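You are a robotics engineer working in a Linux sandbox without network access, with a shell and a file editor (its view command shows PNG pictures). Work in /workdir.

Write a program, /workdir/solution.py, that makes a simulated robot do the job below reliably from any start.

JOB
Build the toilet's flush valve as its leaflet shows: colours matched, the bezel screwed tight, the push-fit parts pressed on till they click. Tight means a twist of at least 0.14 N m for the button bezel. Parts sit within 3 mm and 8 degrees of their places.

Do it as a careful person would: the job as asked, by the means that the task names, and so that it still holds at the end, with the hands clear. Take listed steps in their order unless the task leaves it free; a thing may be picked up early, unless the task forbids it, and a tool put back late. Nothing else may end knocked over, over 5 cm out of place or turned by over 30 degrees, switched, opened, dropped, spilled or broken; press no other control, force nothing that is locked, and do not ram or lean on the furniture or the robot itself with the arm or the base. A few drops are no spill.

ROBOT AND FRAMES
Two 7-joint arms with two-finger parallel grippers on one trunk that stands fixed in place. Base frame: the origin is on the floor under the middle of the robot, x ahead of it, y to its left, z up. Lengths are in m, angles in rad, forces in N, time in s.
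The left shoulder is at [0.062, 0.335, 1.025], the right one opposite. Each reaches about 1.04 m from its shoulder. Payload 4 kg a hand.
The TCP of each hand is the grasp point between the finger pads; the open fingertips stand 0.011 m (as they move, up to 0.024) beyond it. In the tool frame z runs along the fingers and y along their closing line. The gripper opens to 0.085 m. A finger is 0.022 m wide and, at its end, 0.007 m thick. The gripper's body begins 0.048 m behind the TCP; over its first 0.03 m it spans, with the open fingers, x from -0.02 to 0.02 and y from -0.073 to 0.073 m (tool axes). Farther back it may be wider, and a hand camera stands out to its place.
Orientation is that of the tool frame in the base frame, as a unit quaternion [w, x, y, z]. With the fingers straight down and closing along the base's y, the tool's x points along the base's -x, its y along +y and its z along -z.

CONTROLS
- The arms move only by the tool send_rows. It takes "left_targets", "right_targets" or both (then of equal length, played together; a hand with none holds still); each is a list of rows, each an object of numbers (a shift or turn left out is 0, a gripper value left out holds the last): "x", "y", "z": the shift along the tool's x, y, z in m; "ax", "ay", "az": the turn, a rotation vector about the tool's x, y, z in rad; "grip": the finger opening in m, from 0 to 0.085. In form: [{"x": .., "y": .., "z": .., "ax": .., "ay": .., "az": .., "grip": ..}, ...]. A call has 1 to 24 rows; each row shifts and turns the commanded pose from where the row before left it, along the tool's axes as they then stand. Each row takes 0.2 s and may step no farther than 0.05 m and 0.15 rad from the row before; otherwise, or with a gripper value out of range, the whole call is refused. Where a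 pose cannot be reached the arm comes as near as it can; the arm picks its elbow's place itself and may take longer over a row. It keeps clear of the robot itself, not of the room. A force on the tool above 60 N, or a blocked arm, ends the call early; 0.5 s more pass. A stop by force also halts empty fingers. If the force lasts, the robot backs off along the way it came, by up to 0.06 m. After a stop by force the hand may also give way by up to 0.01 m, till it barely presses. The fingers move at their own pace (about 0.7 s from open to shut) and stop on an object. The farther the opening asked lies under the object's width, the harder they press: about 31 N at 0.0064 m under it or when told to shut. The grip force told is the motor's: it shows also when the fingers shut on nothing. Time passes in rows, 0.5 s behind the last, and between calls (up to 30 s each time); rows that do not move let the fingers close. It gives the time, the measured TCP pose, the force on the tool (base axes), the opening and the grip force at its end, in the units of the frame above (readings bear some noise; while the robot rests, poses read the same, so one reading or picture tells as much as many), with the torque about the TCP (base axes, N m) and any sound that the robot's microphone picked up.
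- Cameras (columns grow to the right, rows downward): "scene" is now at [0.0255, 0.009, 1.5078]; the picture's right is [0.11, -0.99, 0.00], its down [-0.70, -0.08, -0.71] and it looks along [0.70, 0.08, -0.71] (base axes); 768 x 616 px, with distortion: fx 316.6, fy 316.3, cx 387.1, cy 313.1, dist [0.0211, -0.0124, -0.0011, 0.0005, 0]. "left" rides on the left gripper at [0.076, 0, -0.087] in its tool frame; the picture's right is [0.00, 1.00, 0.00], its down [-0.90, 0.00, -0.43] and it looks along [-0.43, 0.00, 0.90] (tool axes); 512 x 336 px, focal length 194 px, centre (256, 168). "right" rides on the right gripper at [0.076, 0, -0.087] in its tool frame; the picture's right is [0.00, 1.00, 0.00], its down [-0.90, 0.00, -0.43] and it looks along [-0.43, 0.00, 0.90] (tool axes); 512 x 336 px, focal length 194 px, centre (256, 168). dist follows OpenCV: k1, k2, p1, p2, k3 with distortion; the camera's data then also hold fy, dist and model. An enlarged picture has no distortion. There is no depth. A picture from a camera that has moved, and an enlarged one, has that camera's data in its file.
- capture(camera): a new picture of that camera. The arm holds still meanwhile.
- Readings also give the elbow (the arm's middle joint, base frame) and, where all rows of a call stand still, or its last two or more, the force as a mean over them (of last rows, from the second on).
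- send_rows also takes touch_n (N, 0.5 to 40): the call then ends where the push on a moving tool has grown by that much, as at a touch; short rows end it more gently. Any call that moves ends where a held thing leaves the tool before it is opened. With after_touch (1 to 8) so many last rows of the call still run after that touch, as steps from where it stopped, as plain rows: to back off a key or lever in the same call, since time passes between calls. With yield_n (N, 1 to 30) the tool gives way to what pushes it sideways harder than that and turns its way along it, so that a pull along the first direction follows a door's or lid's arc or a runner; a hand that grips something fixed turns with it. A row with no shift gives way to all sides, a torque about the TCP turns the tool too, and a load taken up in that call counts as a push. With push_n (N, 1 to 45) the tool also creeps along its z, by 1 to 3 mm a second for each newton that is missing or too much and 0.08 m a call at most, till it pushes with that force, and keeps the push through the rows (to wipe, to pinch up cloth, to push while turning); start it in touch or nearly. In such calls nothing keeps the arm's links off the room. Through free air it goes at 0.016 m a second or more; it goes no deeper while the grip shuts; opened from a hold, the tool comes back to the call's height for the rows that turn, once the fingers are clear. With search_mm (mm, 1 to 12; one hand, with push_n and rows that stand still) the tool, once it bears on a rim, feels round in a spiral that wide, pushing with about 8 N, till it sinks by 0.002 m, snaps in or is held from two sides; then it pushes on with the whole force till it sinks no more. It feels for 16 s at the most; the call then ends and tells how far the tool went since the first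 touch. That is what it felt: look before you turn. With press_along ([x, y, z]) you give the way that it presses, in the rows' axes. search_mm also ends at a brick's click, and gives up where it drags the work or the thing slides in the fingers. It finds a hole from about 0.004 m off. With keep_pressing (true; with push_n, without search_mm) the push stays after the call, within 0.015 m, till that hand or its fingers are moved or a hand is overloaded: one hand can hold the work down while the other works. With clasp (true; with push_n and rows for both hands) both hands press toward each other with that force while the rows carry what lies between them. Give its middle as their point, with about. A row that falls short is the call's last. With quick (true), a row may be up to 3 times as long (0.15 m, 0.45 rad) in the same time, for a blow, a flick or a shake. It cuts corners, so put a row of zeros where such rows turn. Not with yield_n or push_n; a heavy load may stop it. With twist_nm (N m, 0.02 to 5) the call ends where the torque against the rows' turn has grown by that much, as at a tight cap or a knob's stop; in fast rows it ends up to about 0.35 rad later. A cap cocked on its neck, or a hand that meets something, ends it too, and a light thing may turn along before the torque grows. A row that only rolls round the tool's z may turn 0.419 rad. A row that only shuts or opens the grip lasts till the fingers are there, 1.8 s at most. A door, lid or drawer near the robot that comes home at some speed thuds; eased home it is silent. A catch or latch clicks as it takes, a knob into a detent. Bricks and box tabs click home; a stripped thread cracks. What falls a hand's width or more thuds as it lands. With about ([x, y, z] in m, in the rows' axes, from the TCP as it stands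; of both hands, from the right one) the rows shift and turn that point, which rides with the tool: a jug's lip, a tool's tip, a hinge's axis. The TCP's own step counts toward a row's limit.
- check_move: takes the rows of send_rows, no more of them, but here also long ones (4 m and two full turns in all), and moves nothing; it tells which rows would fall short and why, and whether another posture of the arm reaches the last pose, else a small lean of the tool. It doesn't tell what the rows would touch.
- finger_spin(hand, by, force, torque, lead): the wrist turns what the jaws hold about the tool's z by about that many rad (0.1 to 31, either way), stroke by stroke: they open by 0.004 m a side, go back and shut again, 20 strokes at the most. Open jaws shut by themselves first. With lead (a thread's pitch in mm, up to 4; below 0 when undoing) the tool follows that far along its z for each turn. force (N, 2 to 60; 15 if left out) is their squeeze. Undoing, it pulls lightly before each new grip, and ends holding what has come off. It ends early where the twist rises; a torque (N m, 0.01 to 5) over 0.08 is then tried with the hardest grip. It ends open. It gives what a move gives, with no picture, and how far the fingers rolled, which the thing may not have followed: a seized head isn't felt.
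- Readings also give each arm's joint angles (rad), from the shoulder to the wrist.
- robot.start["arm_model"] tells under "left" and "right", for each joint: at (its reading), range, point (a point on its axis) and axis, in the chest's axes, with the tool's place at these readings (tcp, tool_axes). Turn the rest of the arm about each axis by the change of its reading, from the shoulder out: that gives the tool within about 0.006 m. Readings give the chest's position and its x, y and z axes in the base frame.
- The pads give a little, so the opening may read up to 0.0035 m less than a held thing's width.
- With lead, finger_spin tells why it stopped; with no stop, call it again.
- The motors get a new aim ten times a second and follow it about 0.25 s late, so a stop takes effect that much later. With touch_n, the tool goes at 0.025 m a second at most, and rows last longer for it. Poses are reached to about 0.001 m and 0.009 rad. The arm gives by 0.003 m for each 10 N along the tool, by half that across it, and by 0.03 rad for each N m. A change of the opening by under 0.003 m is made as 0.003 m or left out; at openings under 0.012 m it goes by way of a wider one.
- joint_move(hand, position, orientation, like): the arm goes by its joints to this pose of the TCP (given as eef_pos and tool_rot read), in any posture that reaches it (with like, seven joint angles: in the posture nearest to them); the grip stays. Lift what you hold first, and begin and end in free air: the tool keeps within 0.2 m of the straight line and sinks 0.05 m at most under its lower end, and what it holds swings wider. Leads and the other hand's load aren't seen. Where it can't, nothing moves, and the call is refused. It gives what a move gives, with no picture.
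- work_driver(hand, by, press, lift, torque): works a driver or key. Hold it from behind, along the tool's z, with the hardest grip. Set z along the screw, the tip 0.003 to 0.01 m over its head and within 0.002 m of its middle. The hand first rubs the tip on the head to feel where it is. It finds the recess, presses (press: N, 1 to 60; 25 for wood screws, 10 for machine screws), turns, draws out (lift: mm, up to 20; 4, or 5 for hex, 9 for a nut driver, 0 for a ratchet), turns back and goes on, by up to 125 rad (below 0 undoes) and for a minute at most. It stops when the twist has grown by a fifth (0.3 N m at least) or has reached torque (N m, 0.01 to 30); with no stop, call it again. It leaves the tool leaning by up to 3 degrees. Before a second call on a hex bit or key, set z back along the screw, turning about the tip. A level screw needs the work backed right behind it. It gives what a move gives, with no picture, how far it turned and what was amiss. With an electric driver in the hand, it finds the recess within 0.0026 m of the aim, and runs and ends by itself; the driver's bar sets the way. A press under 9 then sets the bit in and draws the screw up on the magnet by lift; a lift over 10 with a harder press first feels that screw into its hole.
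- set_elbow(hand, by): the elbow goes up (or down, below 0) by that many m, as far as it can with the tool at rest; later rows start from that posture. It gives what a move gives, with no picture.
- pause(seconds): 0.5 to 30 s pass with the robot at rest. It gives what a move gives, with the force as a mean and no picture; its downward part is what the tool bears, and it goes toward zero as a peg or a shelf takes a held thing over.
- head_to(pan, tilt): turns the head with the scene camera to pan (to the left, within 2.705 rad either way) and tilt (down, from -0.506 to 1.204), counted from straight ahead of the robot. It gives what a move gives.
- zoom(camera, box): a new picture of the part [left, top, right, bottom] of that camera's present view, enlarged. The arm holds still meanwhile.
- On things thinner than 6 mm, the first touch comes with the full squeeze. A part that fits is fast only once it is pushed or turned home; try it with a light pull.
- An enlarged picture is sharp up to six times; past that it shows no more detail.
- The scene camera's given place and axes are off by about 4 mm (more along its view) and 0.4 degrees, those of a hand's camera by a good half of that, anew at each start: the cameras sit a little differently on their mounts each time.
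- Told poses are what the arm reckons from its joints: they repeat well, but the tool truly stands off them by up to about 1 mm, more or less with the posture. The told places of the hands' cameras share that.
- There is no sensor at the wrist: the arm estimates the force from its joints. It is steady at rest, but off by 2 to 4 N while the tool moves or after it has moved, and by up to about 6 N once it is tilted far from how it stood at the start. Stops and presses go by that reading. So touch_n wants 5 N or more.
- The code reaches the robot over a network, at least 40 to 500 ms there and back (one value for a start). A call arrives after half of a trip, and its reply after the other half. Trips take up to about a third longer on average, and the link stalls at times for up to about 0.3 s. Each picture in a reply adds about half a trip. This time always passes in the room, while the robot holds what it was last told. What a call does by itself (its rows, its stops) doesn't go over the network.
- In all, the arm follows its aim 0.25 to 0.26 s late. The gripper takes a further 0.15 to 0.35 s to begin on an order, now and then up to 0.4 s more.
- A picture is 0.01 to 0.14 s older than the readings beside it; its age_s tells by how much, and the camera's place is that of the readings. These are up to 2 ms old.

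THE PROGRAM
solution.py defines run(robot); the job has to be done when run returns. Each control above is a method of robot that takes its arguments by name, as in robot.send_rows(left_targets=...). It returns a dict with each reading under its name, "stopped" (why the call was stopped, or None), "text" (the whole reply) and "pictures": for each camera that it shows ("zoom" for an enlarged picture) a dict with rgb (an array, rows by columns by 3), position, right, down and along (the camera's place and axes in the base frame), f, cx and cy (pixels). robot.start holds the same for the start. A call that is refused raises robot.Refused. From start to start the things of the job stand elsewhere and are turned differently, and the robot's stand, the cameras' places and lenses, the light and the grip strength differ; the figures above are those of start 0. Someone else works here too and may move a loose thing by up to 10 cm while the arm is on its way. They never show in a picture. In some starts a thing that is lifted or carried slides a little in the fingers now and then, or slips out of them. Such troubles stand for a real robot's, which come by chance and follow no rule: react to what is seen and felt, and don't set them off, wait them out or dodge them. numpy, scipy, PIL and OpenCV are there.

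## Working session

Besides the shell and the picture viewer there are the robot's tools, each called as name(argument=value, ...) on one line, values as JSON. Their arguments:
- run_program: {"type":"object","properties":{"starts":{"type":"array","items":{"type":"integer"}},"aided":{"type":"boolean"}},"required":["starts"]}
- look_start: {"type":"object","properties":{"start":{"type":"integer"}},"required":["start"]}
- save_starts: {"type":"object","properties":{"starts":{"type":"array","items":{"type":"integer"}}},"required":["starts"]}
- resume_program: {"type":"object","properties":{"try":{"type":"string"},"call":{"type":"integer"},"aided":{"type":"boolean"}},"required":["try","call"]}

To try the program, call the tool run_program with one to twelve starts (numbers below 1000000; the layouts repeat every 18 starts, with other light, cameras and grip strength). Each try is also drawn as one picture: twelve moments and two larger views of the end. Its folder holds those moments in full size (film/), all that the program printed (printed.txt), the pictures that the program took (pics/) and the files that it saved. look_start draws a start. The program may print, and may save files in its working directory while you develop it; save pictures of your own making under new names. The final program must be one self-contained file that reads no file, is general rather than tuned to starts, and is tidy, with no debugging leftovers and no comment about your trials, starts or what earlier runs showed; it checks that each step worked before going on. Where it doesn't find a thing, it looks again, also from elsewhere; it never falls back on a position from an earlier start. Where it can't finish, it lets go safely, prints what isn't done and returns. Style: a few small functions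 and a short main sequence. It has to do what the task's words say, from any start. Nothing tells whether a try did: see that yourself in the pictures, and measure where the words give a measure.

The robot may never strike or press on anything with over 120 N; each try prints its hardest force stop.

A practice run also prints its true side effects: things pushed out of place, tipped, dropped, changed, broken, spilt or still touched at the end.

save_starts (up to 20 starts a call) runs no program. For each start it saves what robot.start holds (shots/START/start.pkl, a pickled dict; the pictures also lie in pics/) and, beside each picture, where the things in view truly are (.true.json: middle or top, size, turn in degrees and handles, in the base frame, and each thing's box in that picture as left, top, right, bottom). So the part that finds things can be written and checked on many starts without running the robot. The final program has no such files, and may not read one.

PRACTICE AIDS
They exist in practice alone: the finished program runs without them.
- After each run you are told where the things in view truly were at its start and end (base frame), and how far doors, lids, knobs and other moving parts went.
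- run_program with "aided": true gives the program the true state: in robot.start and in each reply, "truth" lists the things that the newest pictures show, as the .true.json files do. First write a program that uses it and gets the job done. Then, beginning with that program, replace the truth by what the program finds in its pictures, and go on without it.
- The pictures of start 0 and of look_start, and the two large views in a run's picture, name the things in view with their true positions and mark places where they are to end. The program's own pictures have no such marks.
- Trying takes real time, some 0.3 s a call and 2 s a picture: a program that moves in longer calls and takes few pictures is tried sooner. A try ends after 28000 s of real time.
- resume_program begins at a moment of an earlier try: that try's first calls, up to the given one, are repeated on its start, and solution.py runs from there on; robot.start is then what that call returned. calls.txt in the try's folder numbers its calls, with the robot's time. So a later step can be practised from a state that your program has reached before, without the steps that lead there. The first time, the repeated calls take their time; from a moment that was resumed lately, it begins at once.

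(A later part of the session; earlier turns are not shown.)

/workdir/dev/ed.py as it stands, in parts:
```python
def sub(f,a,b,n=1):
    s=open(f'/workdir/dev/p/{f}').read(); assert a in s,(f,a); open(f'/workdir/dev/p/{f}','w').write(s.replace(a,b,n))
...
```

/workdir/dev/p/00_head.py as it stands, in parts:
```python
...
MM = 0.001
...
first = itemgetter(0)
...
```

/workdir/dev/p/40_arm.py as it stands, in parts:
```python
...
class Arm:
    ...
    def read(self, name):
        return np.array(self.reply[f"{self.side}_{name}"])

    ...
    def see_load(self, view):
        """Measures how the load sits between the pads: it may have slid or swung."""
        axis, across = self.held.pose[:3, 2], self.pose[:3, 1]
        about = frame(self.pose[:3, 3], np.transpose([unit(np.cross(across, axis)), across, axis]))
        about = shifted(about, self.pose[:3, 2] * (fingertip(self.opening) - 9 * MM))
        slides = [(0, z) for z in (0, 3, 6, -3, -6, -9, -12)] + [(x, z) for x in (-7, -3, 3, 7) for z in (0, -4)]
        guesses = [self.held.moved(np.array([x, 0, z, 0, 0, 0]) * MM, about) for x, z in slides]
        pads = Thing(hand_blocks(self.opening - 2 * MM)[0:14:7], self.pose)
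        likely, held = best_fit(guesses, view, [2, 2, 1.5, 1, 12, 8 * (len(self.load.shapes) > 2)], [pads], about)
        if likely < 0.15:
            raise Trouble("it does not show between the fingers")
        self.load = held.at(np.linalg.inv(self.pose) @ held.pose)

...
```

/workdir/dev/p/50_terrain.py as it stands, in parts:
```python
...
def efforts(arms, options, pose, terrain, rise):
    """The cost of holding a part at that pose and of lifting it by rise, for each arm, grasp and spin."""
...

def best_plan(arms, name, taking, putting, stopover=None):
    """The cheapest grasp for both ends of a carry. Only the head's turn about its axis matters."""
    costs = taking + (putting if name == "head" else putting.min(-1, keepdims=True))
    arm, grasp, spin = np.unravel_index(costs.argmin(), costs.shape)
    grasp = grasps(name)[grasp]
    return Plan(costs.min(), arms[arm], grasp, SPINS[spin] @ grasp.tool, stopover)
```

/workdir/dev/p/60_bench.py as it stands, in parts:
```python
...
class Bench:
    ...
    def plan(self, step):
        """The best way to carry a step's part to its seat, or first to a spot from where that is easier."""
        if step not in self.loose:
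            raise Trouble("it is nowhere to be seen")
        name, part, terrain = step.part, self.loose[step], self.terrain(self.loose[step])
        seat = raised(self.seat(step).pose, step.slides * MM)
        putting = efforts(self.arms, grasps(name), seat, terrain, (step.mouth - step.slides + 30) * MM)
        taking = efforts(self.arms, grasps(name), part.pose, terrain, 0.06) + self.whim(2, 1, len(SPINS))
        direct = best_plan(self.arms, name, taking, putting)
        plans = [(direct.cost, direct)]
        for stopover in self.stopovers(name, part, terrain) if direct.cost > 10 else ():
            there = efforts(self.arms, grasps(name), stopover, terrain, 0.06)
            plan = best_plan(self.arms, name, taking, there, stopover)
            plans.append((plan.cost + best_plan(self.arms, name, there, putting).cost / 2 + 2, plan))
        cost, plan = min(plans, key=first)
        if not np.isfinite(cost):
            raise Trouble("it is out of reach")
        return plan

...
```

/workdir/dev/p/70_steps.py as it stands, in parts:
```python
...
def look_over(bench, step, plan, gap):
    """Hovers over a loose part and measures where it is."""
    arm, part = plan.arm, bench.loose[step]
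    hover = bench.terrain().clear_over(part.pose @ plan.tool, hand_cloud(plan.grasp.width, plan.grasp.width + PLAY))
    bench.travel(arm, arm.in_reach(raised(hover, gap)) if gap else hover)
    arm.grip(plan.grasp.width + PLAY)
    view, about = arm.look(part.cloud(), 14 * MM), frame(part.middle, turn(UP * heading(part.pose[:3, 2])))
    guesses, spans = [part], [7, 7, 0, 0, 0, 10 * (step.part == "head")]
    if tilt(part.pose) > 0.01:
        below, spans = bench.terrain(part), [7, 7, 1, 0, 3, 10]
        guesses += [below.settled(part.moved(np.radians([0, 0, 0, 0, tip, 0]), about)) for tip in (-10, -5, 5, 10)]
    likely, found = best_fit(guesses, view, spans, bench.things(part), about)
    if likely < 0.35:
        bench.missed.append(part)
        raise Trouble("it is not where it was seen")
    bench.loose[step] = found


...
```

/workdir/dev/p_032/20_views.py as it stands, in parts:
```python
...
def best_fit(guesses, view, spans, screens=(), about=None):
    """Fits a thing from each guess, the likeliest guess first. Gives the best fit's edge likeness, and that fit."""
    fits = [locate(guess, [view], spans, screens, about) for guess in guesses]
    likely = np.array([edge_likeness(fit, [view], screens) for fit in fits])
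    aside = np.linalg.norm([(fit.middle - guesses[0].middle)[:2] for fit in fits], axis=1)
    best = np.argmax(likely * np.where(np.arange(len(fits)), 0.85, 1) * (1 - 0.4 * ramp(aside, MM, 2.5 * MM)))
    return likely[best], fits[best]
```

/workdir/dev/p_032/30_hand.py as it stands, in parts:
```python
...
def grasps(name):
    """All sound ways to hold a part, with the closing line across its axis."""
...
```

```bash
cd /workdir; cat dev/debug.py; cat dev/mk.py; cat dev/ed.py; cat dev/lib.py; cat /tmp/sum.py /tmp/lg.sh /tmp/f.py; cat dev/exp3.py
```

```text
import pickle, time, sys, traceback
LOG = []; TAG = ['']; TRUTH = {}; B = [None]; OUT = open('log.txt', 'w')
NAMES={'washer':'seal washer','piston':'lift piston','cage':'valve cage','head':'valve head','bezel':'button bezel','blue rod':'blue push rod','green rod':'green push rod','large button':'large flush button','small button':'small flush button','blue float':'blue float','green float':'green float','stop':'float stop','tube':'overflow tube','funnel':'overflow funnel'}
np.set_printoptions(suppress=True, linewidth=200)
def say(*a): print(*a, file=OUT, flush=True)
def caller(depth=2):
    f = sys._getframe(depth); names = []
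    while f and len(names) < 4:
        if f.f_code.co_name not in ('send', '_send', 'follow', '_follow', 'move', 'go', '<genexpr>', '<listcomp>', '<lambda>', 'w', 'zoom', 'look', '__call__'): names.append(f.f_code.co_name)
        f = f.f_back
    return names
_View = View.__init__
def _init(self, picture, mount, hand):
    _View(self, picture, mount, hand)
    if hand is None: return
    f = sys._getframe(1); arm = f.f_locals['self']
    self.index = len(LOG); self.truth = f.f_locals['picture'].get('truth')
    d = dict(picture, tool=hand.pose, hand=arm.side, width=arm.opening, kind=caller(), truth=self.truth, mount=mount.copy(), tag=TAG[0], time=arm.reply['time_s'], fits=[])
    d['rgb'] = cv2.imencode('.jpg', picture['rgb'], [1, 97])[1] if len(LOG) >= 28 else picture['rgb']
    LOG.append(d)
View.__init__ = _init
def extra(r):
    return re.sub(r'stopped in row (\d+).*?as was asked.*?got', r'TOUCH row \1', extra0(r))
def extra0(r):
    return ' | '.join(l for l in r['text'].split('\n') if l and 'joints allow' not in l and not any(l.startswith(a) for a in ('left_', 'right_', 'chest', 'head pan', 'time_s')))
def kind(thing): return next((k for k, v in SHAPES.items() if v is thing.shapes), 'jig' if thing.shapes[0] is JIG[0] else '?')
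def versus(thing, truth):
    k = kind(thing); ts = [t for t in truth or [] if t['name'] == NAMES.get(k, 'flush valve outlet')]
    if not ts: return ''
    if k == 'jig': thing = Thing(JIG, thing.pose)
    h = local(thing.pose, thing.cloud(MM))[:, 2].max(); c = carry(thing.pose, [0, 0, h / 2]); t = min(ts, key=lambda t: np.linalg.norm(c - t['centre']))
    return f"err{((c - t['centre']) * 1e3).round(1)} tilt {np.degrees(tilt(thing.pose)):.1f}/{t['tilt']}" + (f" yaw {np.degrees(heading(thing.pose[:3, 0])):.1f}/{t['yaw']}" if k in ('head', 'jig') else '')
_locate = locate
def locate(guess, views, spans, screens=(), about=None):
    r = _locate(guess, views, spans, screens, about)
    if caller()[0] not in ('find', 'best_fit'): note(guess, r, views, screens, likeness(r, views, screens))
    return r
def note(guess, r, views, screens, l):
    v = views[-1]; LOG[v.index]['fits'].append((kind(r), guess.pose, r.pose, [(kind(s), s.pose) for s in screens]))
    if caller()[1] != 'watch_head' or l < 0.4: say(f"    pic{v.index} {caller()[1]} {kind(r)} like {l:.2f} moved {((r.middle - guess.middle) * 1e3).round(1)} {versus(r, v.truth)}")
_send = Arm.send
def send(self, rows, **k):
    ok = _send(self, rows, **k); N[0] += 1; c = caller(); t = extra(self.reply)
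    if k or not ok or 'heard' in t or c[:2] == ['grip', 'close_on']:
        say(f"    [{CALLS[0]}] t{self.reply['time_s']:.0f} {'<'.join(c[:2])} {k if k and 'press_along' not in k else ''} z{(self.pose[2, 3] - (B[0].floor or 0)) * 1e3:.1f} w{self.opening * 1e3:.1f} f{self.read('ft_force').round(1)} tq{self.read('wrist_torque')[2]:.2f} {t[:260]}")
    return ok
Arm.send = send; N = [0]; CALLS = [0]
_follow = Arm.follow
def follow(self, poses, **k):
    ok = _follow(self, poses, **k); e = (self.pose - poses[-1])[:3, 3] * 1e3
    if ok and 400 > np.linalg.norm(e) > 5 and not k and caller()[0] not in ('screw', 'stroke'): say('    SHORT', caller()[:2], self.side, e.round(1), self.strain(poses).max().round(2), self.read('joint angles'), extra(self.reply)[:300])
    return ok
Arm.follow = follow
_plan = Bench.plan
def plan(self, step):
    p = _plan(self, step); say(f"  plan {p.cost:.1f} {p.arm.side} aim{aim_angles((self.loose[step].pose @ p.tool)[:3, :3]).round(2)} flaw {p.grasp.flaw:.1f} w{p.grasp.width} {'RELAY' if p.stopover is not None else ''}"); return p
Bench.plan = plan
_slide = slide_on
def slide_on(bench, arm, step, seated):
    say(f"  slide_on seated z{(seated[2, 3] - bench.floor) * 1e3:.1f} aim{aim_angles(seated[:3, :3]).round(2)} mouth {step.mouth}"); r = _slide(bench, arm, step, seated)
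    say(f"  in: {r} off {((arm.pose - seated)[:3, 3] * 1e3).round(1)}"); return r
_inspect = inspect
def inspect(bench, step):
    r = _inspect(bench, step); say(f"  rise {r * 1e3:.1f}"); return r
_watch = watch_head
def watch_head(bench, arm, turned, free):
    _watch(bench, arm, turned, free); T = {t['name']: t['yaw'] for t in LOG[-1]['truth'] or []}
    say(f"    turn {np.degrees(turned):.0f} {'free' if free else ''} offset {np.degrees(bench.head_offset()):.1f} true {[T.get(n) for n in ('button bezel', 'valve head', 'flush valve outlet')]} f{arm.read('ft_force').round(0)}")
_best = best_fit
def best_fit(guesses, view, spans, screens=(), about=None):
    l, r = _best(guesses, view, spans, screens, about); note(guesses[0], r, [view], screens, l); return l, r
_ti = Trouble.__init__
def _tinit(self, *a): _ti(self, *a); say('  TROUBLE', CALLS[0], caller()[:3], *a)
Trouble.__init__ = _tinit
_stock = Bench.take_stock
def stock(b, views):
    _stock(b, views); truth = [t for v in views for t in v.truth or []]; bad = []
    for s in b.todo:
        if s.name in b.built: continue
        v = versus(b.loose[s], truth) if s in b.loose else 'MISSING'
        if v == 'MISSING' or v and np.abs(np.array(v[4:v.index(']')].split(), float)).max() > 4 or tilt(b.loose[s].pose) > .1: bad.append(f'{s.name} {v}')
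    say('  stock', versus(b.built['jig'], truth), bad); dump(b)
Bench.take_stock = stock
_do = do
def do(bench, step):
    TAG[0] = step.name; B[0] = bench; say(f"== {step.name} call {CALLS[0]} cpu {time.process_time():.0f}"); dump(bench); _do(bench, step)
def dump(b):
    STATES[CALLS[0]] = dict(todo=[STEPS.index(s) for s in b.todo], built={k: (kind(t), t.pose) for k, t in b.built.items()}, loose={STEPS.index(s): t.pose for s, t in b.loose.items()},
        trays=[t.pose for t in b.trays], floor=b.floor, mounts=[a.mount.copy() for a in b.arms])
    STATES['unknown'] = np.uint8(np.minimum(b.unknown * 4, 255))
STATES = {}
_Bench = Bench.__init__
def _binit(self, robot): B[0] = self; self.floor = None; _Bench(self, robot)
Bench.__init__ = _binit
class Counting:
    def __init__(self, robot): self.r = robot
    def __getattr__(self, n):
        a = getattr(self.r, n)
        if n in ('start', 'Refused'): return a
        def w(**k):
            CALLS[0] += 1; r = a(**k)
            if n != 'send_rows' and 'heard' in r['text']: say('    ', n, re.findall('heard:.*', r['text']))
            return r
        return w
RESUME = {}
import builtins
def print(*a, **k):
    e = sys.exc_info()[1]
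    if e is not None and not isinstance(e, Trouble) and 'file' not in k: traceback.print_exc(file=OUT)
    builtins.print(*a, **k)
_unwind = Arm.unwind
def unwind(self):
    q = self.read('joint angles'); _unwind(self)
    if np.abs(q - self.POSTURE).max() > 0.8 or np.abs(self.read('joint angles') - self.POSTURE).max() > 0.25: say('    unwind', self.side, q.round(1), self.read('joint angles').round(1), self.pose[:3, 3].round(3))
Arm.unwind = unwind
_acq = Bench.get_acquainted
def acq(b):
    t = b.link.robot.start['time_s']
    if t < 1: return _acq(b)
    c, s, u = RESUME[min(RESUME, key=lambda k: abs(k - t))]; CALLS[0] += c; A = np.array
    b.todo = [STEPS[i] for i in s['todo']]; b.floor = s['floor']
    b.built = {k: Thing(JIG if n == 'jig' else SHAPES[n], A(p)) for k, (n, p) in s['built'].items()}
    b.loose = {STEPS[i]: Thing(SHAPES[STEPS[i].part], A(p)) for i, p in s['loose'].items()}
    b.trays = [Thing(t, A(p)) for t, p in zip(TRAYS, s['trays'])]
    b.unknown = np.frombuffer(u, np.uint8).reshape(Terrain.SHAPE).astype(np.float32) / 4
    for a, m in zip(b.arms, s['mounts']): a.mount[:] = m
Bench.get_acquainted = acq
_run = run
def _alarm(*a): raise RuntimeError('watchdog')
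def run(robot):
    import signal, resource
    resource.setrlimit(resource.RLIMIT_DATA, (1100 << 20, 1100 << 20))
    try: signal.signal(signal.SIGALRM, _alarm); signal.alarm(3600)
    except ValueError: pass
    try: _run(Counting(robot))
    except Exception: traceback.print_exc(file=OUT); print(traceback.format_exc()[-120:])
    OUT.flush(); pickle.dump(LOG, open('pics.pkl', 'wb')); pickle.dump(STATES, open('states.pkl', 'wb')); print('MB', resource.getrusage(0).ru_maxrss >> 10, 'cpu', round(time.process_time()), 'pics', len(LOG), 'last', TAG[0])
# usage: mk.py [run:call ...] [extra.py ...]  -> dev build, with states for resuming
import sys,glob,pickle,base64,zlib
src=''.join(open(f).read() for f in sorted(glob.glob('/workdir/dev/p/*.py')))+open('/workdir/dev/debug.py').read()
R={}
for a in sys.argv[1:]:
    if ':' in a:
        d,c=a.split(':'); c=int(c); S=pickle.load(open(f'/workdir/runs/{d}/states.pkl','rb'))
        t=float([l for l in open(f'/workdir/runs/{d}/calls.txt') if l.split()[0]==str(c)][0].split()[1])
        import numpy as np
        def plain(x):
            if isinstance(x,dict): return {k:plain(v) for k,v in x.items()}
            if isinstance(x,(list,tuple)): return [plain(v) for v in x]
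            return x.tolist() if isinstance(x,(np.ndarray,np.generic)) else x
        R[t]=(c,plain(S[c]),S['unknown'].tobytes())
src+=f"\nimport base64,zlib\nRESUME.update(pickle.loads(zlib.decompress(base64.b64decode({base64.b64encode(zlib.compress(pickle.dumps(R),9))!r}))))\n"
for a in sys.argv[1:]:
    if a.endswith('.py'): src+='\n'+open(a).read()
open('/workdir/solution.py','w').write(src); compile(src,'s','exec'); print(len(src),list(R))
def sub(f,a,b,n=1):
    s=open(f'/workdir/dev/p/{f}').read(); assert a in s,(f,a); open(f'/workdir/dev/p/{f}','w').write(s.replace(a,b,n))
def cut(f,a,b,new):
    """replace from marker a up to (not including) marker b (None: end)"""
    s=open(f'/workdir/dev/p/{f}').read(); i=s.index(a); j=len(s) if b is None else s.index(b,i+1); open(f'/workdir/dev/p/{f}','w').write(s[:i]+new+s[j:])
import glob,pickle,sys,time
exec(''.join(open(f).read() for f in sorted(glob.glob('/workdir/dev/p/*.py'))))
NAMES={'washer':'seal washer','piston':'lift piston','cage':'valve cage','head':'valve head','bezel':'button bezel','blue rod':'blue push rod','green rod':'green push rod','large button':'large flush button','small button':'small flush button','blue float':'blue float','green float':'green float','stop':'float stop','tube':'overflow tube','funnel':'overflow funnel'}
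def mkview(p,mount=None):
    if isinstance(p['tool'],tuple): p['tool']=frame(*p['tool'])
    v=View(p,np.eye(4) if mount is None else mount,Thing(hand_blocks(p.get('width',0.085)),p['tool'])); v.rgb=p['rgb']; return v
def draw(v,things,sc=2,screens=(),gamma=0.7,crop=None):
    im=cv2.resize((255*(v.rgb/255.)**gamma).astype(np.uint8),None,fx=sc,fy=sc,interpolation=cv2.INTER_CUBIC)
    for t in things:
        P,_=t.edges(v.eye,(v.hand,*screens))
        if len(P):
            for u in (v.pixels(P)+0.5)*sc-0.5:
                if np.abs(u).max()<1e4: cv2.circle(im,tuple((u*16).round().astype(int)),int(16*1.1),(255,0,255),-1,cv2.LINE_AA,4)
    if crop is not None:
        c=((v.pixels(things[0].cloud().mean(0))+.5)*sc); im=cv2.getRectSubPix(im,crop,(float(c[0]),float(c[1])))
    return im
def sheet(ims,cols,out='/tmp/a.png'):
    h=max(i.shape[0] for i in ims); w=max(i.shape[1] for i in ims); W=np.zeros((h*((len(ims)+cols-1)//cols),w*cols,3),np.uint8)
    for k,i in enumerate(ims): W[k//cols*h:k//cols*h+i.shape[0],k%cols*w:k%cols*w+i.shape[1]]=i
    cv2.imwrite(out,W[...,::-1])
def label(im,s): cv2.putText(im,s,(3,14),0,0.45,(0,255,255),1,cv2.LINE_AA); return im
def corners(pairs,reach=1.0):
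    """pairs: (thing, view); prints per profile corner and side the measured offsets"""
    th0=pairs[0][0]
    for si,sh in enumerate(th0.shapes):
        if not isinstance(sh,Turned): continue
        R=[]
        for th,v in pairs:
            P,A,O,C=v.match(th,reach*MM); L=local(th.pose,P)-sh.at; a=A@th.pose[:3,:3]
            r=np.hypot(L[:,0],L[:,1]); R.append(np.c_[r,L[:,2],(a[:,:2]*L[:,:2]).sum(1)/r,a[:,2],O,C])
        R=np.concatenate(R); out=[]
        for (r,z),run in zip(sh.start,sh.run):
            m=(np.abs(R[:,0]-r)<1e-6)&(np.abs(R[:,1]-z)<1e-6)
            if m.sum()>5:
                s=robust_step(R[m,2:4]*.003,R[m,4],R[m,5],.3*MM,np.zeros(2))*3
                out.append(f"({r*1e3:.1f},{z*1e3:.1f})->({r*1e3+s[0]:.2f},{z*1e3+s[1]:.2f}) n{m.sum()} c{R[m,5].mean():.2f}")
            d=R[:,:2]-[r,z]; t=d@run/(run@run); m=(t>1e-3)&(t<.999)&(np.abs(d[:,0]*run[1]-d[:,1]*run[0])<1e-9)
            if m.sum()>3: out.append(f"side({r*1e3:.1f},{z*1e3:.1f}) {np.median(R[m,4]*np.sign(R[m,2]))*1e3:+.2f} n{m.sum()} c{R[m,5].mean():.2f}")
        print('  ',sh.colour,sh.at*1e3,' | '.join(out))
np.set_printoptions(suppress=True,linewidth=170)
def loadrun(d):
    P=pickle.load(open(f'/workdir/runs/{d}/pics.pkl','rb')); T={}
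    for p in P:
        for t in p.get('truth') or []: T[t['name']+str(t['centre'])]=t
    return P,list(T.values())
def rgbof(p):
    if p['rgb'].ndim<3: p['rgb']=cv2.imdecode(p['rgb'],1)
    return p['rgb']
def pview(p,mount=None): rgbof(p); return mkview(p,p['mount'].copy() if mount is None else mount)
def thing(k,pose): return Thing(JIG if k=='jig' else SHAPES.get(k,[]),pose)
def states(d): return pickle.load(open(f'/workdir/runs/{d}/states.pkl','rb'))
# compact summary of a run: per step: troubles, worst errors, entries
import sys,glob,re,numpy as np
for f in sorted(glob.glob(f'/workdir/runs/{sys.argv[1]}/log.txt')):
    print('#',f.split('/')[3]); L=open(f).read().split('\n'); out=[]; z=None
    for l in L:
        if 'unwind' in l or 'does not show on its seat' in l or 'ABSENT' in l or ("'look_again']" in l and 'not on the jig' in l) or re.search(r'see_seated.* like 0\.[012]',l): continue
        if l.startswith('=='): out.append('\n '+re.sub(r' cpu.*|call ','',l[3:])+':') if 'ABSENT' not in l else out.append('\n (absent)')
        elif 'TROUBLE' in l: out.append('!!'+re.sub(r"\[.*\] ",'',l.strip()[8:])[:70]+';')
        elif m:=re.search(r'plan ([\d.]+) (\w)\w+ aim\[\s*(\S+)\s+(\S+)',l):
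            if float(m[1])>3 or 'RELAY' in l: out.append(f"P{m[1]}{m[2]}{'-relay' if 'RELAY' in l else ''}")
        elif m:=re.search(r'slide_on seated z([\d.]+)',l): z=float(m[1])
        elif m:=re.search(r'lower<slide_on.* z([\d.]+)',l): out.append(f"in{float(m[1])-z:.1f}")
        elif m:=re.search(r'rise (\S+)',l): out.append(f"r{m[1]}")
        elif m:=re.search(r'pic(\d+) (\w+) (.*) like ([\d.]+) moved \[(.*?)\](?: err\[(.*?)\])?',l):
            e=np.abs(np.array((m[6] or '0').split(),float)).max()
            if float(m[4])<0.4 or e>3: out.append(f"<{m[1]} {m[2]} {m[4]} e{e:.1f}>")
        elif 'stock' in l: out.append('stock'+l[l.index('yaw'):] if 'yaw' in l else l)
        elif any(k in l for k in ('SHORT','FALSE','Error','unwind')): out.append(re.sub(r' +',' ',l.strip())[:70])
        if m:=re.search(r'press<(\w+).*touch_n.: ([\d.]+)',l): out.append(f"{m[1][1]}{float(m[2]):.0f}")
        if m:=re.search(r"heard: (\w+)",l): out.append(m[1].upper())
        if m:=re.search(r"turn (\d+) (free)? ?offset (\S+) true \[(.*?)\]",l): last=f"off{m[3]}[{m[4]}]"; out[:]=[o for o in out if not o.startswith('off')]; out.append(last)
    t=' '.join(out).split('\n'); print('\n'.join(x[:330] for x in t if len(sys.argv)>2 or re.search('!!|<|P[0-9]|SHORT|POP|off|err|Error|in\\S+ in',x)))
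#!/bin/bash
# lg.sh run from to
sed -n "/$2/,/${3:-XXXX}/p" /workdir/runs/$1/log.txt | grep -v "SHORT ..s[ct]r\|^  File\|^    [a-z~^ ]*[~^]\|^Trace\|grip<close_on\|lower<take.*tq[-0-9.]* $" | sed "s/{'touch_n': \([0-9.]*\)}/T\1/; s/  */ /g; s/like //; s/ tq[-0-9.]*//; s/; the commanded.*//" | cut -c1-${4:-170}
# usage: f.py cols scale run:idx,idx run:idx ...   (suffix r = raw, no overlay)
exec(open('/workdir/dev/lib.py').read())
ims=[]
for a in sys.argv[3:]:
    d,idx=a.split(':'); P,T=loadrun(d)
    for i in idx.split(','):
        raw=i.endswith('r'); i=int(i.rstrip('r')); p=P[i]; v=pview(p); sc=float(sys.argv[2])
        im=cv2.resize((255*(v.rgb/255.)**0.7).astype(np.uint8),None,fx=sc,fy=sc,interpolation=cv2.INTER_CUBIC)
        for k,g,r,scr in ([] if raw else p['fits']):
            if k=='?': continue
            Pt,_=thing(k,r).edges(v.eye,(v.hand,*[thing(*s) for s in scr if s[0]!='?']))
            for u in (v.pixels(Pt)+0.5)*sc-0.5 if len(Pt) else []:
                if np.abs(u).max()<1e4: cv2.circle(im,tuple((u*16).round().astype(int)),int(16*1.0),(255,0,255),-1,cv2.LINE_AA,4)
        ims.append(label(im,f"{d[:3]}/{d[9:]} {i} {p['tag']} {p['kind'][0]}"))
sheet(ims,int(sys.argv[1]))

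def wiggle(bench, name, height, depth):
    arm = bench.arms[0]; bench.park(bench.arms[1])
    top = bench.built[name].pose[:3, 3] + UP * height * MM
    axes = aim(heading(top - arm.shoulder), 0.3)
    goal = frame(top - UP * depth * MM - axes @ [0, 0, fingertip(0.057) - 5 * MM], axes)
    bench.travel(arm, raised(goal, 0.06)); arm.grip(0.075); arm.go(goal, step=0.01)
    for key, by in ('ax', 0.06), ('ax', -0.06), ('ay', 0.06), ('ay', -0.06), ('ax', 0.06), ('y', 0.004), ('y', -0.004), ('x', 0.004):
        say(name, key, by); arm.grip(0.049); arm.follow(np.array([goal, raised(goal, -3 * MM)]))
        arm.send([{key: by / 3}] * 3 + [{}], about=[0, 0, 0.015]); say('     ', arm.read('wrist_torque').round(2), arm.read('ft_force').round(1))
        arm.send([{key: -by}], about=[0, 0, 0.015]); arm.grip(0.075); arm.go(goal)
    arm.go(raised(goal, 0.06))
def _run(robot):
    bench = Bench(robot); bench.get_acquainted()
    wiggle(bench, 'cage', 100, 16)
    bench.link.clicks = 0; do(bench, bench.todo[0])
    wiggle(bench, 'head', 34, 18)
```

```bash
cd /workdir; ls runs | tail -8; /tmp/lg.sh 039_start_6 "== green rod" "TROUBLE.*nowhere" 190 | head -60
```

```text
035_start3
036_start1
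037_start1
038_start1
039_start14
039_start4
039_start5
039_start6sed: can't read /workdir/runs/039_start_6/log.txt: No such file or directory
```

```bash
cd /workdir; /tmp/lg.sh 039_start6 "== blue rod" "TROUBLE.*nowhere" 190 | head -70
```

```text
== blue rod call 444 cpu 116
 plan 0.1 left aim[-0.7 0.3 0. ] flaw 0.0 w0.012 
 pic96 look_over blue rod 0.75 moved [-0.5 0.3 -0. ] err[-0. -1.1 -0.4] tilt 0.0/0
 plan 0.1 left aim[-0.7 0.3 0. ] flaw 0.0 w0.012 
 pic97 look_over blue rod 0.73 moved [-0. -0.1 -0. ] err[-0.1 -1.2 -0.4] tilt 0.0/0
 pic98 see_load blue rod 0.73 moved [-0.7 -1. 0. ] err[ 0.5 -0.6 0.3] tilt 0.5/0
 pic99 see_jig jig 0.61 moved [ 0. -0.2 0. ] err[ 0. -0.5 0.1] tilt 0.0/0 yaw 15.9/16.0
 pic100 see_load blue rod 0.64 moved [-0.1 -0.1 -0.1] err[-0.5 -0.5 -0.6] tilt 0.4/0
 pic100 line_up head 0.74 moved [0.2 0. 0. ] err[ 0.3 -0.5 -0.3] tilt 0.0/0 yaw 12.9/13.0
 slide_on seated z175.1 aim[-0.77 0.29 0. ] mouth 28
 [471] t872 lower<slide_on T6 z191.1 w11.5 f[1.8 0.4 0.5] 
 in: True off [ 0.2 -0.6 16. ]
 pic101 see_jig jig 0.64 moved [-0.2 -0.3 0. ] err[-0.1 -0.8 0.1] tilt 0.0/0 yaw 16.0/16.0
 pic102 see_seated blue rod 0.79 moved [-0.2 -0.5 0.7] err[-0.5 -0.6 0.3] tilt 0.4/0
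 rise 0.7
== green rod call 478 cpu 124
 unwind left [-1.1 -0.4 -0.2 1.9 -0.5 1.3 0.9] [-0.3 -0.4 0.2 1.9 -0.2 1.2 0.5] [0.336 0.419 1.167]
 plan 1.2 right aim[-0.7 0.75 -0. ] flaw 0.0 w0.012 
 pic103 look_over green rod 0.68 moved [-0.3 0.3 -0. ] err[ 0.2 -1.5 -0.4] tilt 0.0/0
 plan 1.2 right aim[-0.7 0.75 -0. ] flaw 0.0 w0.012 
 pic104 look_over green rod 0.76 moved [ 0.1 0.1 -0. ] err[ 0.4 -1.4 -0.4] tilt 0.0/0
 pic105 see_load green rod 0.39 moved [ 0.2 -1. 5.8] err[1.2 0.6 5.5] tilt 7.2/1
 pic106 see_jig jig 0.62 moved [ 0.6 -0. 0. ] err[ 0.4 -0.8 0.1] tilt 0.0/0 yaw 16.1/16.0
 pic107 see_load green rod 0.36 moved [-0. -0.3 -0. ] err[1.9 0.8 5.4] tilt 1.1/8
 pic107 line_up head 0.63 moved [-0.1 -0.1 0. ] err[ 0.7 -0.8 -0.3] tilt 0.0/0 yaw 12.9/13.0
 slide_on seated z173.1 aim[0.63 0.6 0. ] mouth 28
 [506] t937 lower<slide_on T6 z206.9 w12.0 f[-0.5 -0.1 0.4] TOUCH row 5
 [511] t943 lower<slide_on T6 z206.3 w12.0 f[0.4 1.8 0. ] TOUCH row 5
 [516] t949 lower<slide_on T6 z206.3 w12.0 f[-0.9 0.5 1.2] TOUCH row 5
 [521] t955 lower<slide_on T6 z206.6 w12.0 f[0.1 1.5 0.4] TOUCH row 5
 [526] t961 lower<slide_on T6 z206.4 w12.0 f[0.8 2.7 2.4] TOUCH row 5
 [531] t968 lower<slide_on T6 z206.5 w12.0 f[0.8 1.9 0.9] TOUCH row 5
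 [536] t976 lower<slide_on T6 z205.8 w12.0 f[ 0.3 -0.9 0.9] TOUCH row 6
 in: False off [ 0.9 -0. 38. ]
 pic108 see_load green rod 0.45 moved [ 0.1 -0.1 6.2] err[ 3.4 1.2 10. ] tilt 4.0/15
 pic109 see_jig jig 0.63 moved [ 0.3 -0. 0. ] err[ 0.7 -0.9 0.1] tilt 0.0/0 yaw 16.1/16.0
 pic110 see_load green rod 0.41 moved [-0.6 -0.2 0. ] err[ 2.2 -0.8 10.9] tilt 1.7/11
 pic110 line_up head 0.61 moved [-0.1 0.1 0. ] err[ 0.9 -0.7 -0.3] tilt 0.0/0 yaw 12.7/13.0
 slide_on seated z166.3 aim[0.63 0.7 0. ] mouth 28
 SHORT ['slide_on', 'slide_on'] right [-0.2 0. 6.7] 0.21 [ 0.419 0.906 -0.852 0.967 1.023 0.881 -0.625] 
 SHORT ['slide_on', 'slide_on'] right [1.2 0.9 8.5] 0.18 [ 0.412 0.909 -0.857 0.967 1.018 0.873 -0.609] 
 [550] t998 lower<slide_on T6 z204.8 w11.5 f[1.2 0.6 0.8] TOUCH row 4
 SHORT ['slide_on', 'slide_on'] right [ 0.6 -0.3 5.9] 0.19 [ 0.421 0.908 -0.846 0.96 1.016 0.881 -0.618] 
 SHORT ['slide_on', 'slide_on'] right [ 0.8 -0.1 8.2] 0.2 [ 0.417 0.909 -0.848 0.96 1.011 0.876 -0.607] 
 [555] t1004 lower<slide_on T6 z204.5 w11.5 f[0.3 0.7 1.6] TOUCH row 5
 SHORT ['slide_on', 'slide_on'] right [0.2 0.1 5.4] 0.22 [ 0.426 0.908 -0.838 0.949 0.995 0.885 -0.592] 
 SHORT ['slide_on', 'slide_on'] right [0.1 0.2 7.7] 0.23 [ 0.424 0.904 -0.831 0.963 1. 0.869 -0.604] 
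 [560] t1010 lower<slide_on T6 z202.4 w11.5 f[-0.8 0.8 -2.7] TOUCH row 5
 SHORT ['slide_on', 'slide_on'] right [-0.3 0.2 5.7] 0.2 [ 0.436 0.897 -0.808 0.967 0.988 0.869 -0.614] 
 [565] t1016 lower<slide_on T6 z201.1 w11.5 f[-1. 2. 1.6] TOUCH row 5
 [570] t1022 lower<slide_on T6 z200.0 w11.5 f[ 0.6 0.6 -0.6] TOUCH row 4
 [575] t1028 lower<slide_on T6 z198.4 w11.5 f[ 0.2 0.4 -0.5] TOUCH row 5
 [580] t1035 lower<slide_on T6 z197.2 w11.5 f[-1.1 2. 1.6] TOUCH row 6
 in: False off [ 0.6 -1.2 37.6]
 pic111 see_load green rod 0.40 moved [0.3 0.3 6.2] err[ 6.7 3.4 12. ] tilt 3.3/38
 pic112 see_jig jig 0.55 moved [-0.2 -0.2 -0. ] err[ 0.5 -1. 0.1] tilt 0.0/0 yaw 16.0/16.0
 pic113 see_load green rod 0.37 moved [0.2 0.2 0.1] err[ 7.1 2. 12.2] tilt 0.8/35
 pic113 line_up head 0.67 moved [0.4 0.1 0. ] err[ 1. -0.7 -0.3] tilt 0.0/0 yaw 13.1/13.0
 slide_on seated z159.5 aim[0.45 0.77 0. ] mouth 28
 SHORT ['slide_on', 'slide_on'] right [2.3 0.6 5.5] 0.0 [ 0.595 0.819 -0.469 1.058 0.927 0.731 -0.881] 
 [594] t1054 lower<slide_on T6 z193.0 w11.5 f[ 0.9 -0.4 0. ] TOUCH row 5
 [599] t1060 lower<slide_on T6 z190.7 w11.5 f[2. 2.1 0.1] TOUCH row 5
 [604] t1066 lower<slide_on T6 z188.1 w12.0 f[ 0.5 -0.4 -0.2] TOUCH row 5
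 [609] t1074 lower<slide_on T6 z185.5 w12.0 f[ 1.4 -0.2 -0.3] TOUCH row 5
 [614] t1080 lower<slide_on T6 z184.7 w12.0 f[1.4 0.7 2.4] TOUCH row 5
 in: True off [ 0.1 -0.4 25.2]
 pic114 see_jig jig 0.52 moved [-0.4 0.3 -0. ] err[ 0.1 -0.7 0.1] tilt 0.0/0 yaw 16.0/16.0
 pic115 see_seated green rod 0.14 moved [ 0.5 -0.3 0.8] err[ 10.1 3.4 -12.5] tilt 0.7/85
 TROUBLE 621 ['see_seated', 'inspect', 'inspect'] it does not show on its seat
 pic116 see_jig jig 0.51 moved [-0.1 0.3 0. ] err[ 0. -0.4 0.1] tilt 0.0/0 yaw 15.9/16.0
```

```bash
cd /workdir; cp -r dev/p dev/p_039; cat > /tmp/e1.py <<'EOF'
exec(open('/workdir/dev/ed.py').read())
# B
sub('20_views.py','def best_fit(guesses, view, spans, screens=(), about=None):\n    """Fits a thing from each guess, the likeliest guess first. Gives the best fit\'s edge likeness, and that fit."""',
 'def best_fit(guesses, view, spans, screens=(), about=None, trust=0.85):\n    """Fits a thing from each guess, trusting all but the first less. Gives the best edge likeness, and that fit."""')
sub('20_views.py','np.where(np.arange(len(fits)), 0.85, 1)','np.where(np.arange(len(fits)), trust, 1)')
sub('40_arm.py','[pads], about)','[pads], about, 0.7)')
# A
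sub('50_terrain.py','def best_plan(','''def poor_view(arm, name, grasp):
    """A cost for a grasp in which the camera sees the part's foot too flatly, or a rod's tip behind its head."""
    x, _, z = (grasp.tool @ arm.camera)[:3, 3]
    slope = abs(x) / max(z, MM)
    return min(2.5 * max(slope - 0.8, 0), 6) + 6 * max(1 - slope / 0.35, 0) * ("rod" in name)


def best_plan(''')
sub('60_bench.py','''        taking = efforts(self.arms, grasps(name), part.pose''','''        putting += [[poor_view(self.arms[0], name, grasp)] for grasp in grasps(name)]
        taking = efforts(self.arms, grasps(name), part.pose''')
# C
sub('70_steps.py','[7, 7, 1, 0, 3, 10]','[7, 7, 4, 0, 5, 10]')
sub('70_steps.py','''    if likely < 0.35:
        bench.missed''','''    if likely < (0.28 if len(guesses) > 1 else 0.35):
        bench.missed''')
EOF
python /tmp/e1.py; cat /tmp/t11.py; /tmp/lg.sh 039_start4 "== cage" "== head" 170 | head -90
```

```text
exec(open('/workdir/dev/lib.py').read())
P,_=loadrun('039_start4'); ims=[]
for i in 43,125,151,202:
    p=P[i]; v=pview(p); k,g,r,scr=p['fits'][-1]; t=[t for t in p['truth'] if t['name']=='valve cage'][0]
    th=thing(k,g); c=carry(g,[0,0,.05]); print(i,'guess err',((c-t['centre'])*1e3).round(1),'tilt',np.degrees(tilt(g)).round(1),'fit err',((carry(r,[0,0,.05])-t['centre'])*1e3).round(1),np.degrees(tilt(r)).round(1), t['centre'],t['foot_top_z'])
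    about=frame(th.middle,turn(UP*heading(g[:3,2])))
    for sp in [7,7,1,0,3,10],[7,7,3,0,3,10],[7,7,6,0,6,10]:
        l,f=best_fit([th],v,sp,[],about); print('   ',sp,round(l,2),((carry(f.pose,[0,0,.05])-t['centre'])*1e3).round(1),np.degrees(tilt(f.pose)).round(1))
    ims.append(draw(v,[f],1.5))
sheet(ims,2)
== cage call 171 cpu 87
 plan 0.0 left aim[-0.28 0.07 -0. ] flaw 0.0 w0.057 RELAY
 pic42 look_over cage 0.41 moved [ 1.7 -0.5 -0. ] err[2.3 0.2 1.7] tilt 90.4/90
 plan 0.0 left aim[-0.29 0.07 -0. ] flaw 0.0 w0.057 RELAY
 pic43 look_over cage 0.34 moved [ 0.5 -0. -0. ] err[2.9 0.2 1.7] tilt 90.3/90
 TROUBLE 180 ['look_over', 'take', 'fetch'] it is not where it was seen
 unwind right [-2. 0.7 -2.5 1.9 0.7 1.4 -0.5] [-0.3 -0.4 0.2 1.9 -0.1 1.2 0.5] [ 0.336 -0.42 1.169]
 pic62 see_jig jig 0.53 moved [ 0.2 0.1 -0. ] err[ 0.8 -0. 0.7] tilt 0.0/0 yaw 85.2/85.0
 pic63 see_seated cage 0.10 moved [-0.6 -0.1 0.4] err[ -23.8 -396.2 48.6] tilt 1.4/90
 TROUBLE 248 ['see_seated', 'inspect', 'inspect'] it does not show on its seat
 pic64 see_jig jig 0.64 moved [ 0.1 -0.3 -0. ] err[ 0.9 -0.4 0.7] tilt 0.0/0 yaw 85.0/85.0
 pic65 see_seated cage 0.16 moved [ 1.6 -0.6 0.2] err[ -21.5 -397. 48.4] tilt 6.9/90
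 TROUBLE 253 ['see_seated', 'inspect', 'inspect'] it does not show on its seat
 pic66 see_jig jig 0.62 moved [-0.1 0.2 -0. ] err[ 0.7 -0.2 0.7] tilt 0.0/0 yaw 85.2/85.0
 pic67 see_seated cage 0.16 moved [-0.8 -0.4 -0. ] err[ -24.1 -396.6 48.2] tilt 13.6/90
 TROUBLE 258 ['see_seated', 'inspect', 'inspect'] it does not show on its seat
 TROUBLE 258 ['inspect', 'inspect', 'look_again'] it is not on the jig
 stock err[ 0.7 -0.2 0.7] tilt 0.0/0 yaw 85.2/85.0 ['cage err[0.7 1. 1.7] tilt 90.5/90']
== cage call 258 cpu 155
 plan 0.1 left aim[-0.29 0.07 -0. ] flaw 0.0 w0.057 RELAY
 pic68 look_over cage 0.50 moved [ 1.2 -0.9 -0. ] err[1.9 0.1 1.7] tilt 90.1/90
 plan 0.1 left aim[-0.28 0.08 -0. ] flaw 0.0 w0.057 RELAY
 pic69 look_over cage 0.40 moved [ 0.9 0.1 -0. ] err[2.8 0.3 1.7] tilt 89.9/90
 [274] t512 lower<set_down T6.0 z50.1 w57.3 f[-0.4 -0.1 0.9] 
 unwind left [ 0.8 -0.6 0.5 1.9 0.5 1.3 -0.3] [-0.3 -0.4 0.2 1.9 -0.1 1.2 0.5] [0.335 0.419 1.167]
 plan 2.1 left aim[ 1.57 -0.52 -0. ] flaw 0.0 w0.057 
 pic70 look_over cage 0.48 moved [ 0.6 0.6 -0. ] err[1.1 2.6 1.3] tilt 89.4/90
 plan 2.1 left aim[ 1.58 -0.51 -0. ] flaw 0.0 w0.057 
 pic71 look_over cage 0.09 moved [ 1.5 -8.4 8.8] err[-19.5 -64.8 9. ] tilt 78.0/90
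 TROUBLE 286 ['look_over', 'take', 'fetch'] it is not where it was seen
 unwind left [-1.1 -0.4 -0.2 1.9 -0.5 1.3 0.9] [-0.3 -0.4 0.2 1.9 -0.1 1.2 0.5] [0.335 0.419 1.167]
 pic90 see_jig jig 0.63 moved [-0.1 -0.4 -0. ] err[ 0.5 -0.5 0.7] tilt 0.0/0 yaw 85.2/85.0
 pic91 see_seated cage 0.07 moved [0.3 0. 0.3] err[ -12.2 -310.5 47.5] tilt 0.8/90
 TROUBLE 354 ['see_seated', 'inspect', 'inspect'] it does not show on its seat
 pic92 see_jig jig 0.61 moved [ 0.3 0.3 -0. ] err[ 0.9 -0.3 0.7] tilt 0.0/0 yaw 85.2/85.0
 pic93 see_seated cage 0.11 moved [-1. -0.2 0.4] err[ -13.1 -310.5 47.6] tilt 4.3/90
 TROUBLE 359 ['see_seated', 'inspect', 'inspect'] it does not show on its seat
 pic94 see_jig jig 0.68 moved [ 0.4 0. -0. ] err[ 1.2 -0.2 0.7] tilt 0.0/0 yaw 85.3/85.0
 pic95 see_seated cage 0.13 moved [-0.8 0.4 0.3] err[ -12.5 -309.8 47.5] tilt 9.1/90
 TROUBLE 364 ['see_seated', 'inspect', 'inspect'] it does not show on its seat
 TROUBLE 364 ['inspect', 'inspect', 'look_again'] it is not on the jig
 stock err[ 1.2 -0.2 0.7] tilt 0.0/0 yaw 85.3/85.0 ['cage err[0.1 0.5 0.5] tilt 89.8/90', 'tube err[ 0.1 0.8 -0.1] tilt 89.8/90']
== cage call 364 cpu 227
 plan 3.3 left aim[-1.61 0.37 -0. ] flaw 0.0 w0.057 
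 pic96 look_over cage 0.86 moved [ 0.1 -1. -0. ] err[ 0.3 -0.5 0.5] tilt 90.1/90
 plan 3.3 left aim[-1.61 0.37 -0. ] flaw 0.0 w0.057 
 pic97 look_over cage 0.86 moved [ 0.3 -0.1 -0. ] err[ 0.6 -0.6 0.5] tilt 90.1/90
 pic98 see_load cage 0.46 moved [-0.3 0. -0. ] err[-0.1 1.1 -1. ] tilt 1.0/0
 pic99 see_jig jig 0.20 moved [-1. 0.6 -0. ] err[0.2 0.4 0.7] tilt 0.0/0 yaw 85.2/85.0
 TROUBLE 385 ['see_jig', 'line_up', 'put'] the jig is not where it was seen
 TROUBLE 392 ['cross', 'travel', 'set_down'] the left arm did not get there: out of reach
 SHORT ['withdraw', 'clear_away'] left [ -2. 0.3 -10.8] 1.73 [ 0.216 1.049 0.492 0.037 -1.578 1.944 -0.529] left hand out of reach, approached as far as the arm can: row 
 [396] t736 lower<set_down T6.0 z59.3 w56.8 f[-0.6 -0.8 1.1] TOUCH row 4
 unwind left [ 2. 0.4 3. 1.9 -0.5 1.4 1. ] [-0.2 -0.4 0.2 1.9 -0.1 1.2 0.5] [0.335 0.419 1.167]
 unwind left [-2.3 0.6 -2.5 1.9 0.5 1.3 -0.3] [-0.3 -0.4 0.2 1.9 -0.1 1.2 0.5] [0.334 0.42 1.168]
 pic118 see_jig jig 0.61 moved [-0.1 0.1 -0. ] err[ 0.6 -0.1 0.7] tilt 0.0/0 yaw 85.2/85.0
 pic119 see_seated cage 0.15 moved [-0.4 0.3 5.7] err[ -10.8 -232.8 52.9] tilt 2.2/90
 TROUBLE 465 ['see_seated', 'inspect', 'inspect'] it does not show on its seat
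 pic120 see_jig jig 0.60 moved [ 0.3 -0.4 -0. ] err[ 0.9 -0.5 0.7] tilt 0.0/0 yaw 85.4/85.0
 pic121 see_seated cage 0.12 moved [-0.6 -0.8 6.3] err[ -10.7 -234.2 53.5] tilt 6.5/90
 TROUBLE 470 ['see_seated', 'inspect', 'inspect'] it does not show on its seat
 pic122 see_jig jig 0.64 moved [-0.3 0.1 -0. ] err[ 0.6 -0.4 0.7] tilt 0.0/0 yaw 85.3/85.0
 pic123 see_seated cage 0.11 moved [-0. -0.9 0.1] err[ -10.5 -234.3 47.3] tilt 10.6/90
 TROUBLE 475 ['see_seated', 'inspect', 'inspect'] it does not show on its seat
 TROUBLE 475 ['inspect', 'inspect', 'look_again'] it is not on the jig
 stock err[ 0.6 -0.4 0.7] tilt 0.0/0 yaw 85.3/85.0 ['cage err[ 1. -0.2 0.5] tilt 90.2/90', 'tube err[ 0.3 0.7 -0. ] tilt 89.8/90']
== cage call 475 cpu 296
 plan 1.8 left aim[-2.28 -0.82 -0. ] flaw 0.0 w0.057 
 pic124 look_over cage 0.50 moved [-1.9 -2.5 -0.1] err[-1. -2.7 0.4] tilt 89.9/90
 plan 1.7 left aim[-2.28 -0.82 -0. ] flaw 0.0 w0.057 
 pic125 look_over cage 0.30 moved [-0.3 -0.5 -0.1] err[-1.3 -3.2 0.3] tilt 90.2/90
 TROUBLE 485 ['look_over', 'take', 'fetch'] it is not where it was seen
 unwind right [-2.3 0.6 -2.5 1.9 0.5 1.3 -0.3] [-0.3 -0.4 0.2 1.9 -0.1 1.2 0.5] [ 0.337 -0.421 1.167]
 pic144 see_jig jig 0.65 moved [ 0.2 -0.6 -0. ] err[ 0.8 -0.6 0.7] tilt 0.0/0 yaw 85.0/85.0
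 pic145 see_seated cage 0.12 moved [-0.5 0.4 0.1] err[ -10.7 -233.2 47.3] tilt 1.2/90
 TROUBLE 553 ['see_seated', 'inspect', 'inspect'] it does not show on its seat
 pic146 see_jig jig 0.61 moved [ 0.1 0.2 -0. ] err[ 0.8 -0.4 0.7] tilt 0.0/0 yaw 85.2/85.0
 pic147 see_seated cage 0.12 moved [-0.7 0.7 -0.1] err[ -10.9 -232.7 47.1] tilt 6.8/90
 TROUBLE 558 ['see_seated', 'inspect', 'inspect'] it does not show on its seat
 pic148 see_jig jig 0.67 moved [0.3 0.1 0. ] err[ 1.1 -0.3 0.7] tilt 0.0/0 yaw 85.1/85.0
 pic149 see_seated cage 0.16 moved [-0.6 0.2 3.2] err[ -10.5 -233.2 50.4] tilt 9.6/90
 TROUBLE 563 ['see_seated', 'inspect', 'inspect'] it does not show on its seat
 TROUBLE 563 ['inspect', 'inspect', 'look_again'] it is not on the jig
 stock err[ 1.1 -0.3 0.7] tilt 0.0/0 yaw 85.1/85.0 ['cage err[ 1. -0. 0.4] tilt 90.1/90', 'tube err[ 0.3 1.1 -0.2] tilt 90.0/90']
== cage call 563 cpu 366
 plan 2.7 left aim[-2.28 -0.82 -0. ] flaw 0.0 w0.057 
 pic150 look_over cage 0.49 moved [-1.8 -2.6 -0.1] err[-0.9 -2.6 0.3] tilt 90.0/90
 plan 2.7 left aim[-2.28 -0.82 -0. ] flaw 0.0 w0.057 
 pic151 look_over cage 0.33 moved [-0.5 -0.4 -0.1] err[-1.3 -3. 0.2] tilt 90.2/90
 TROUBLE 574 ['look_over', 'take', 'fetch'] it is not where it was seen
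```

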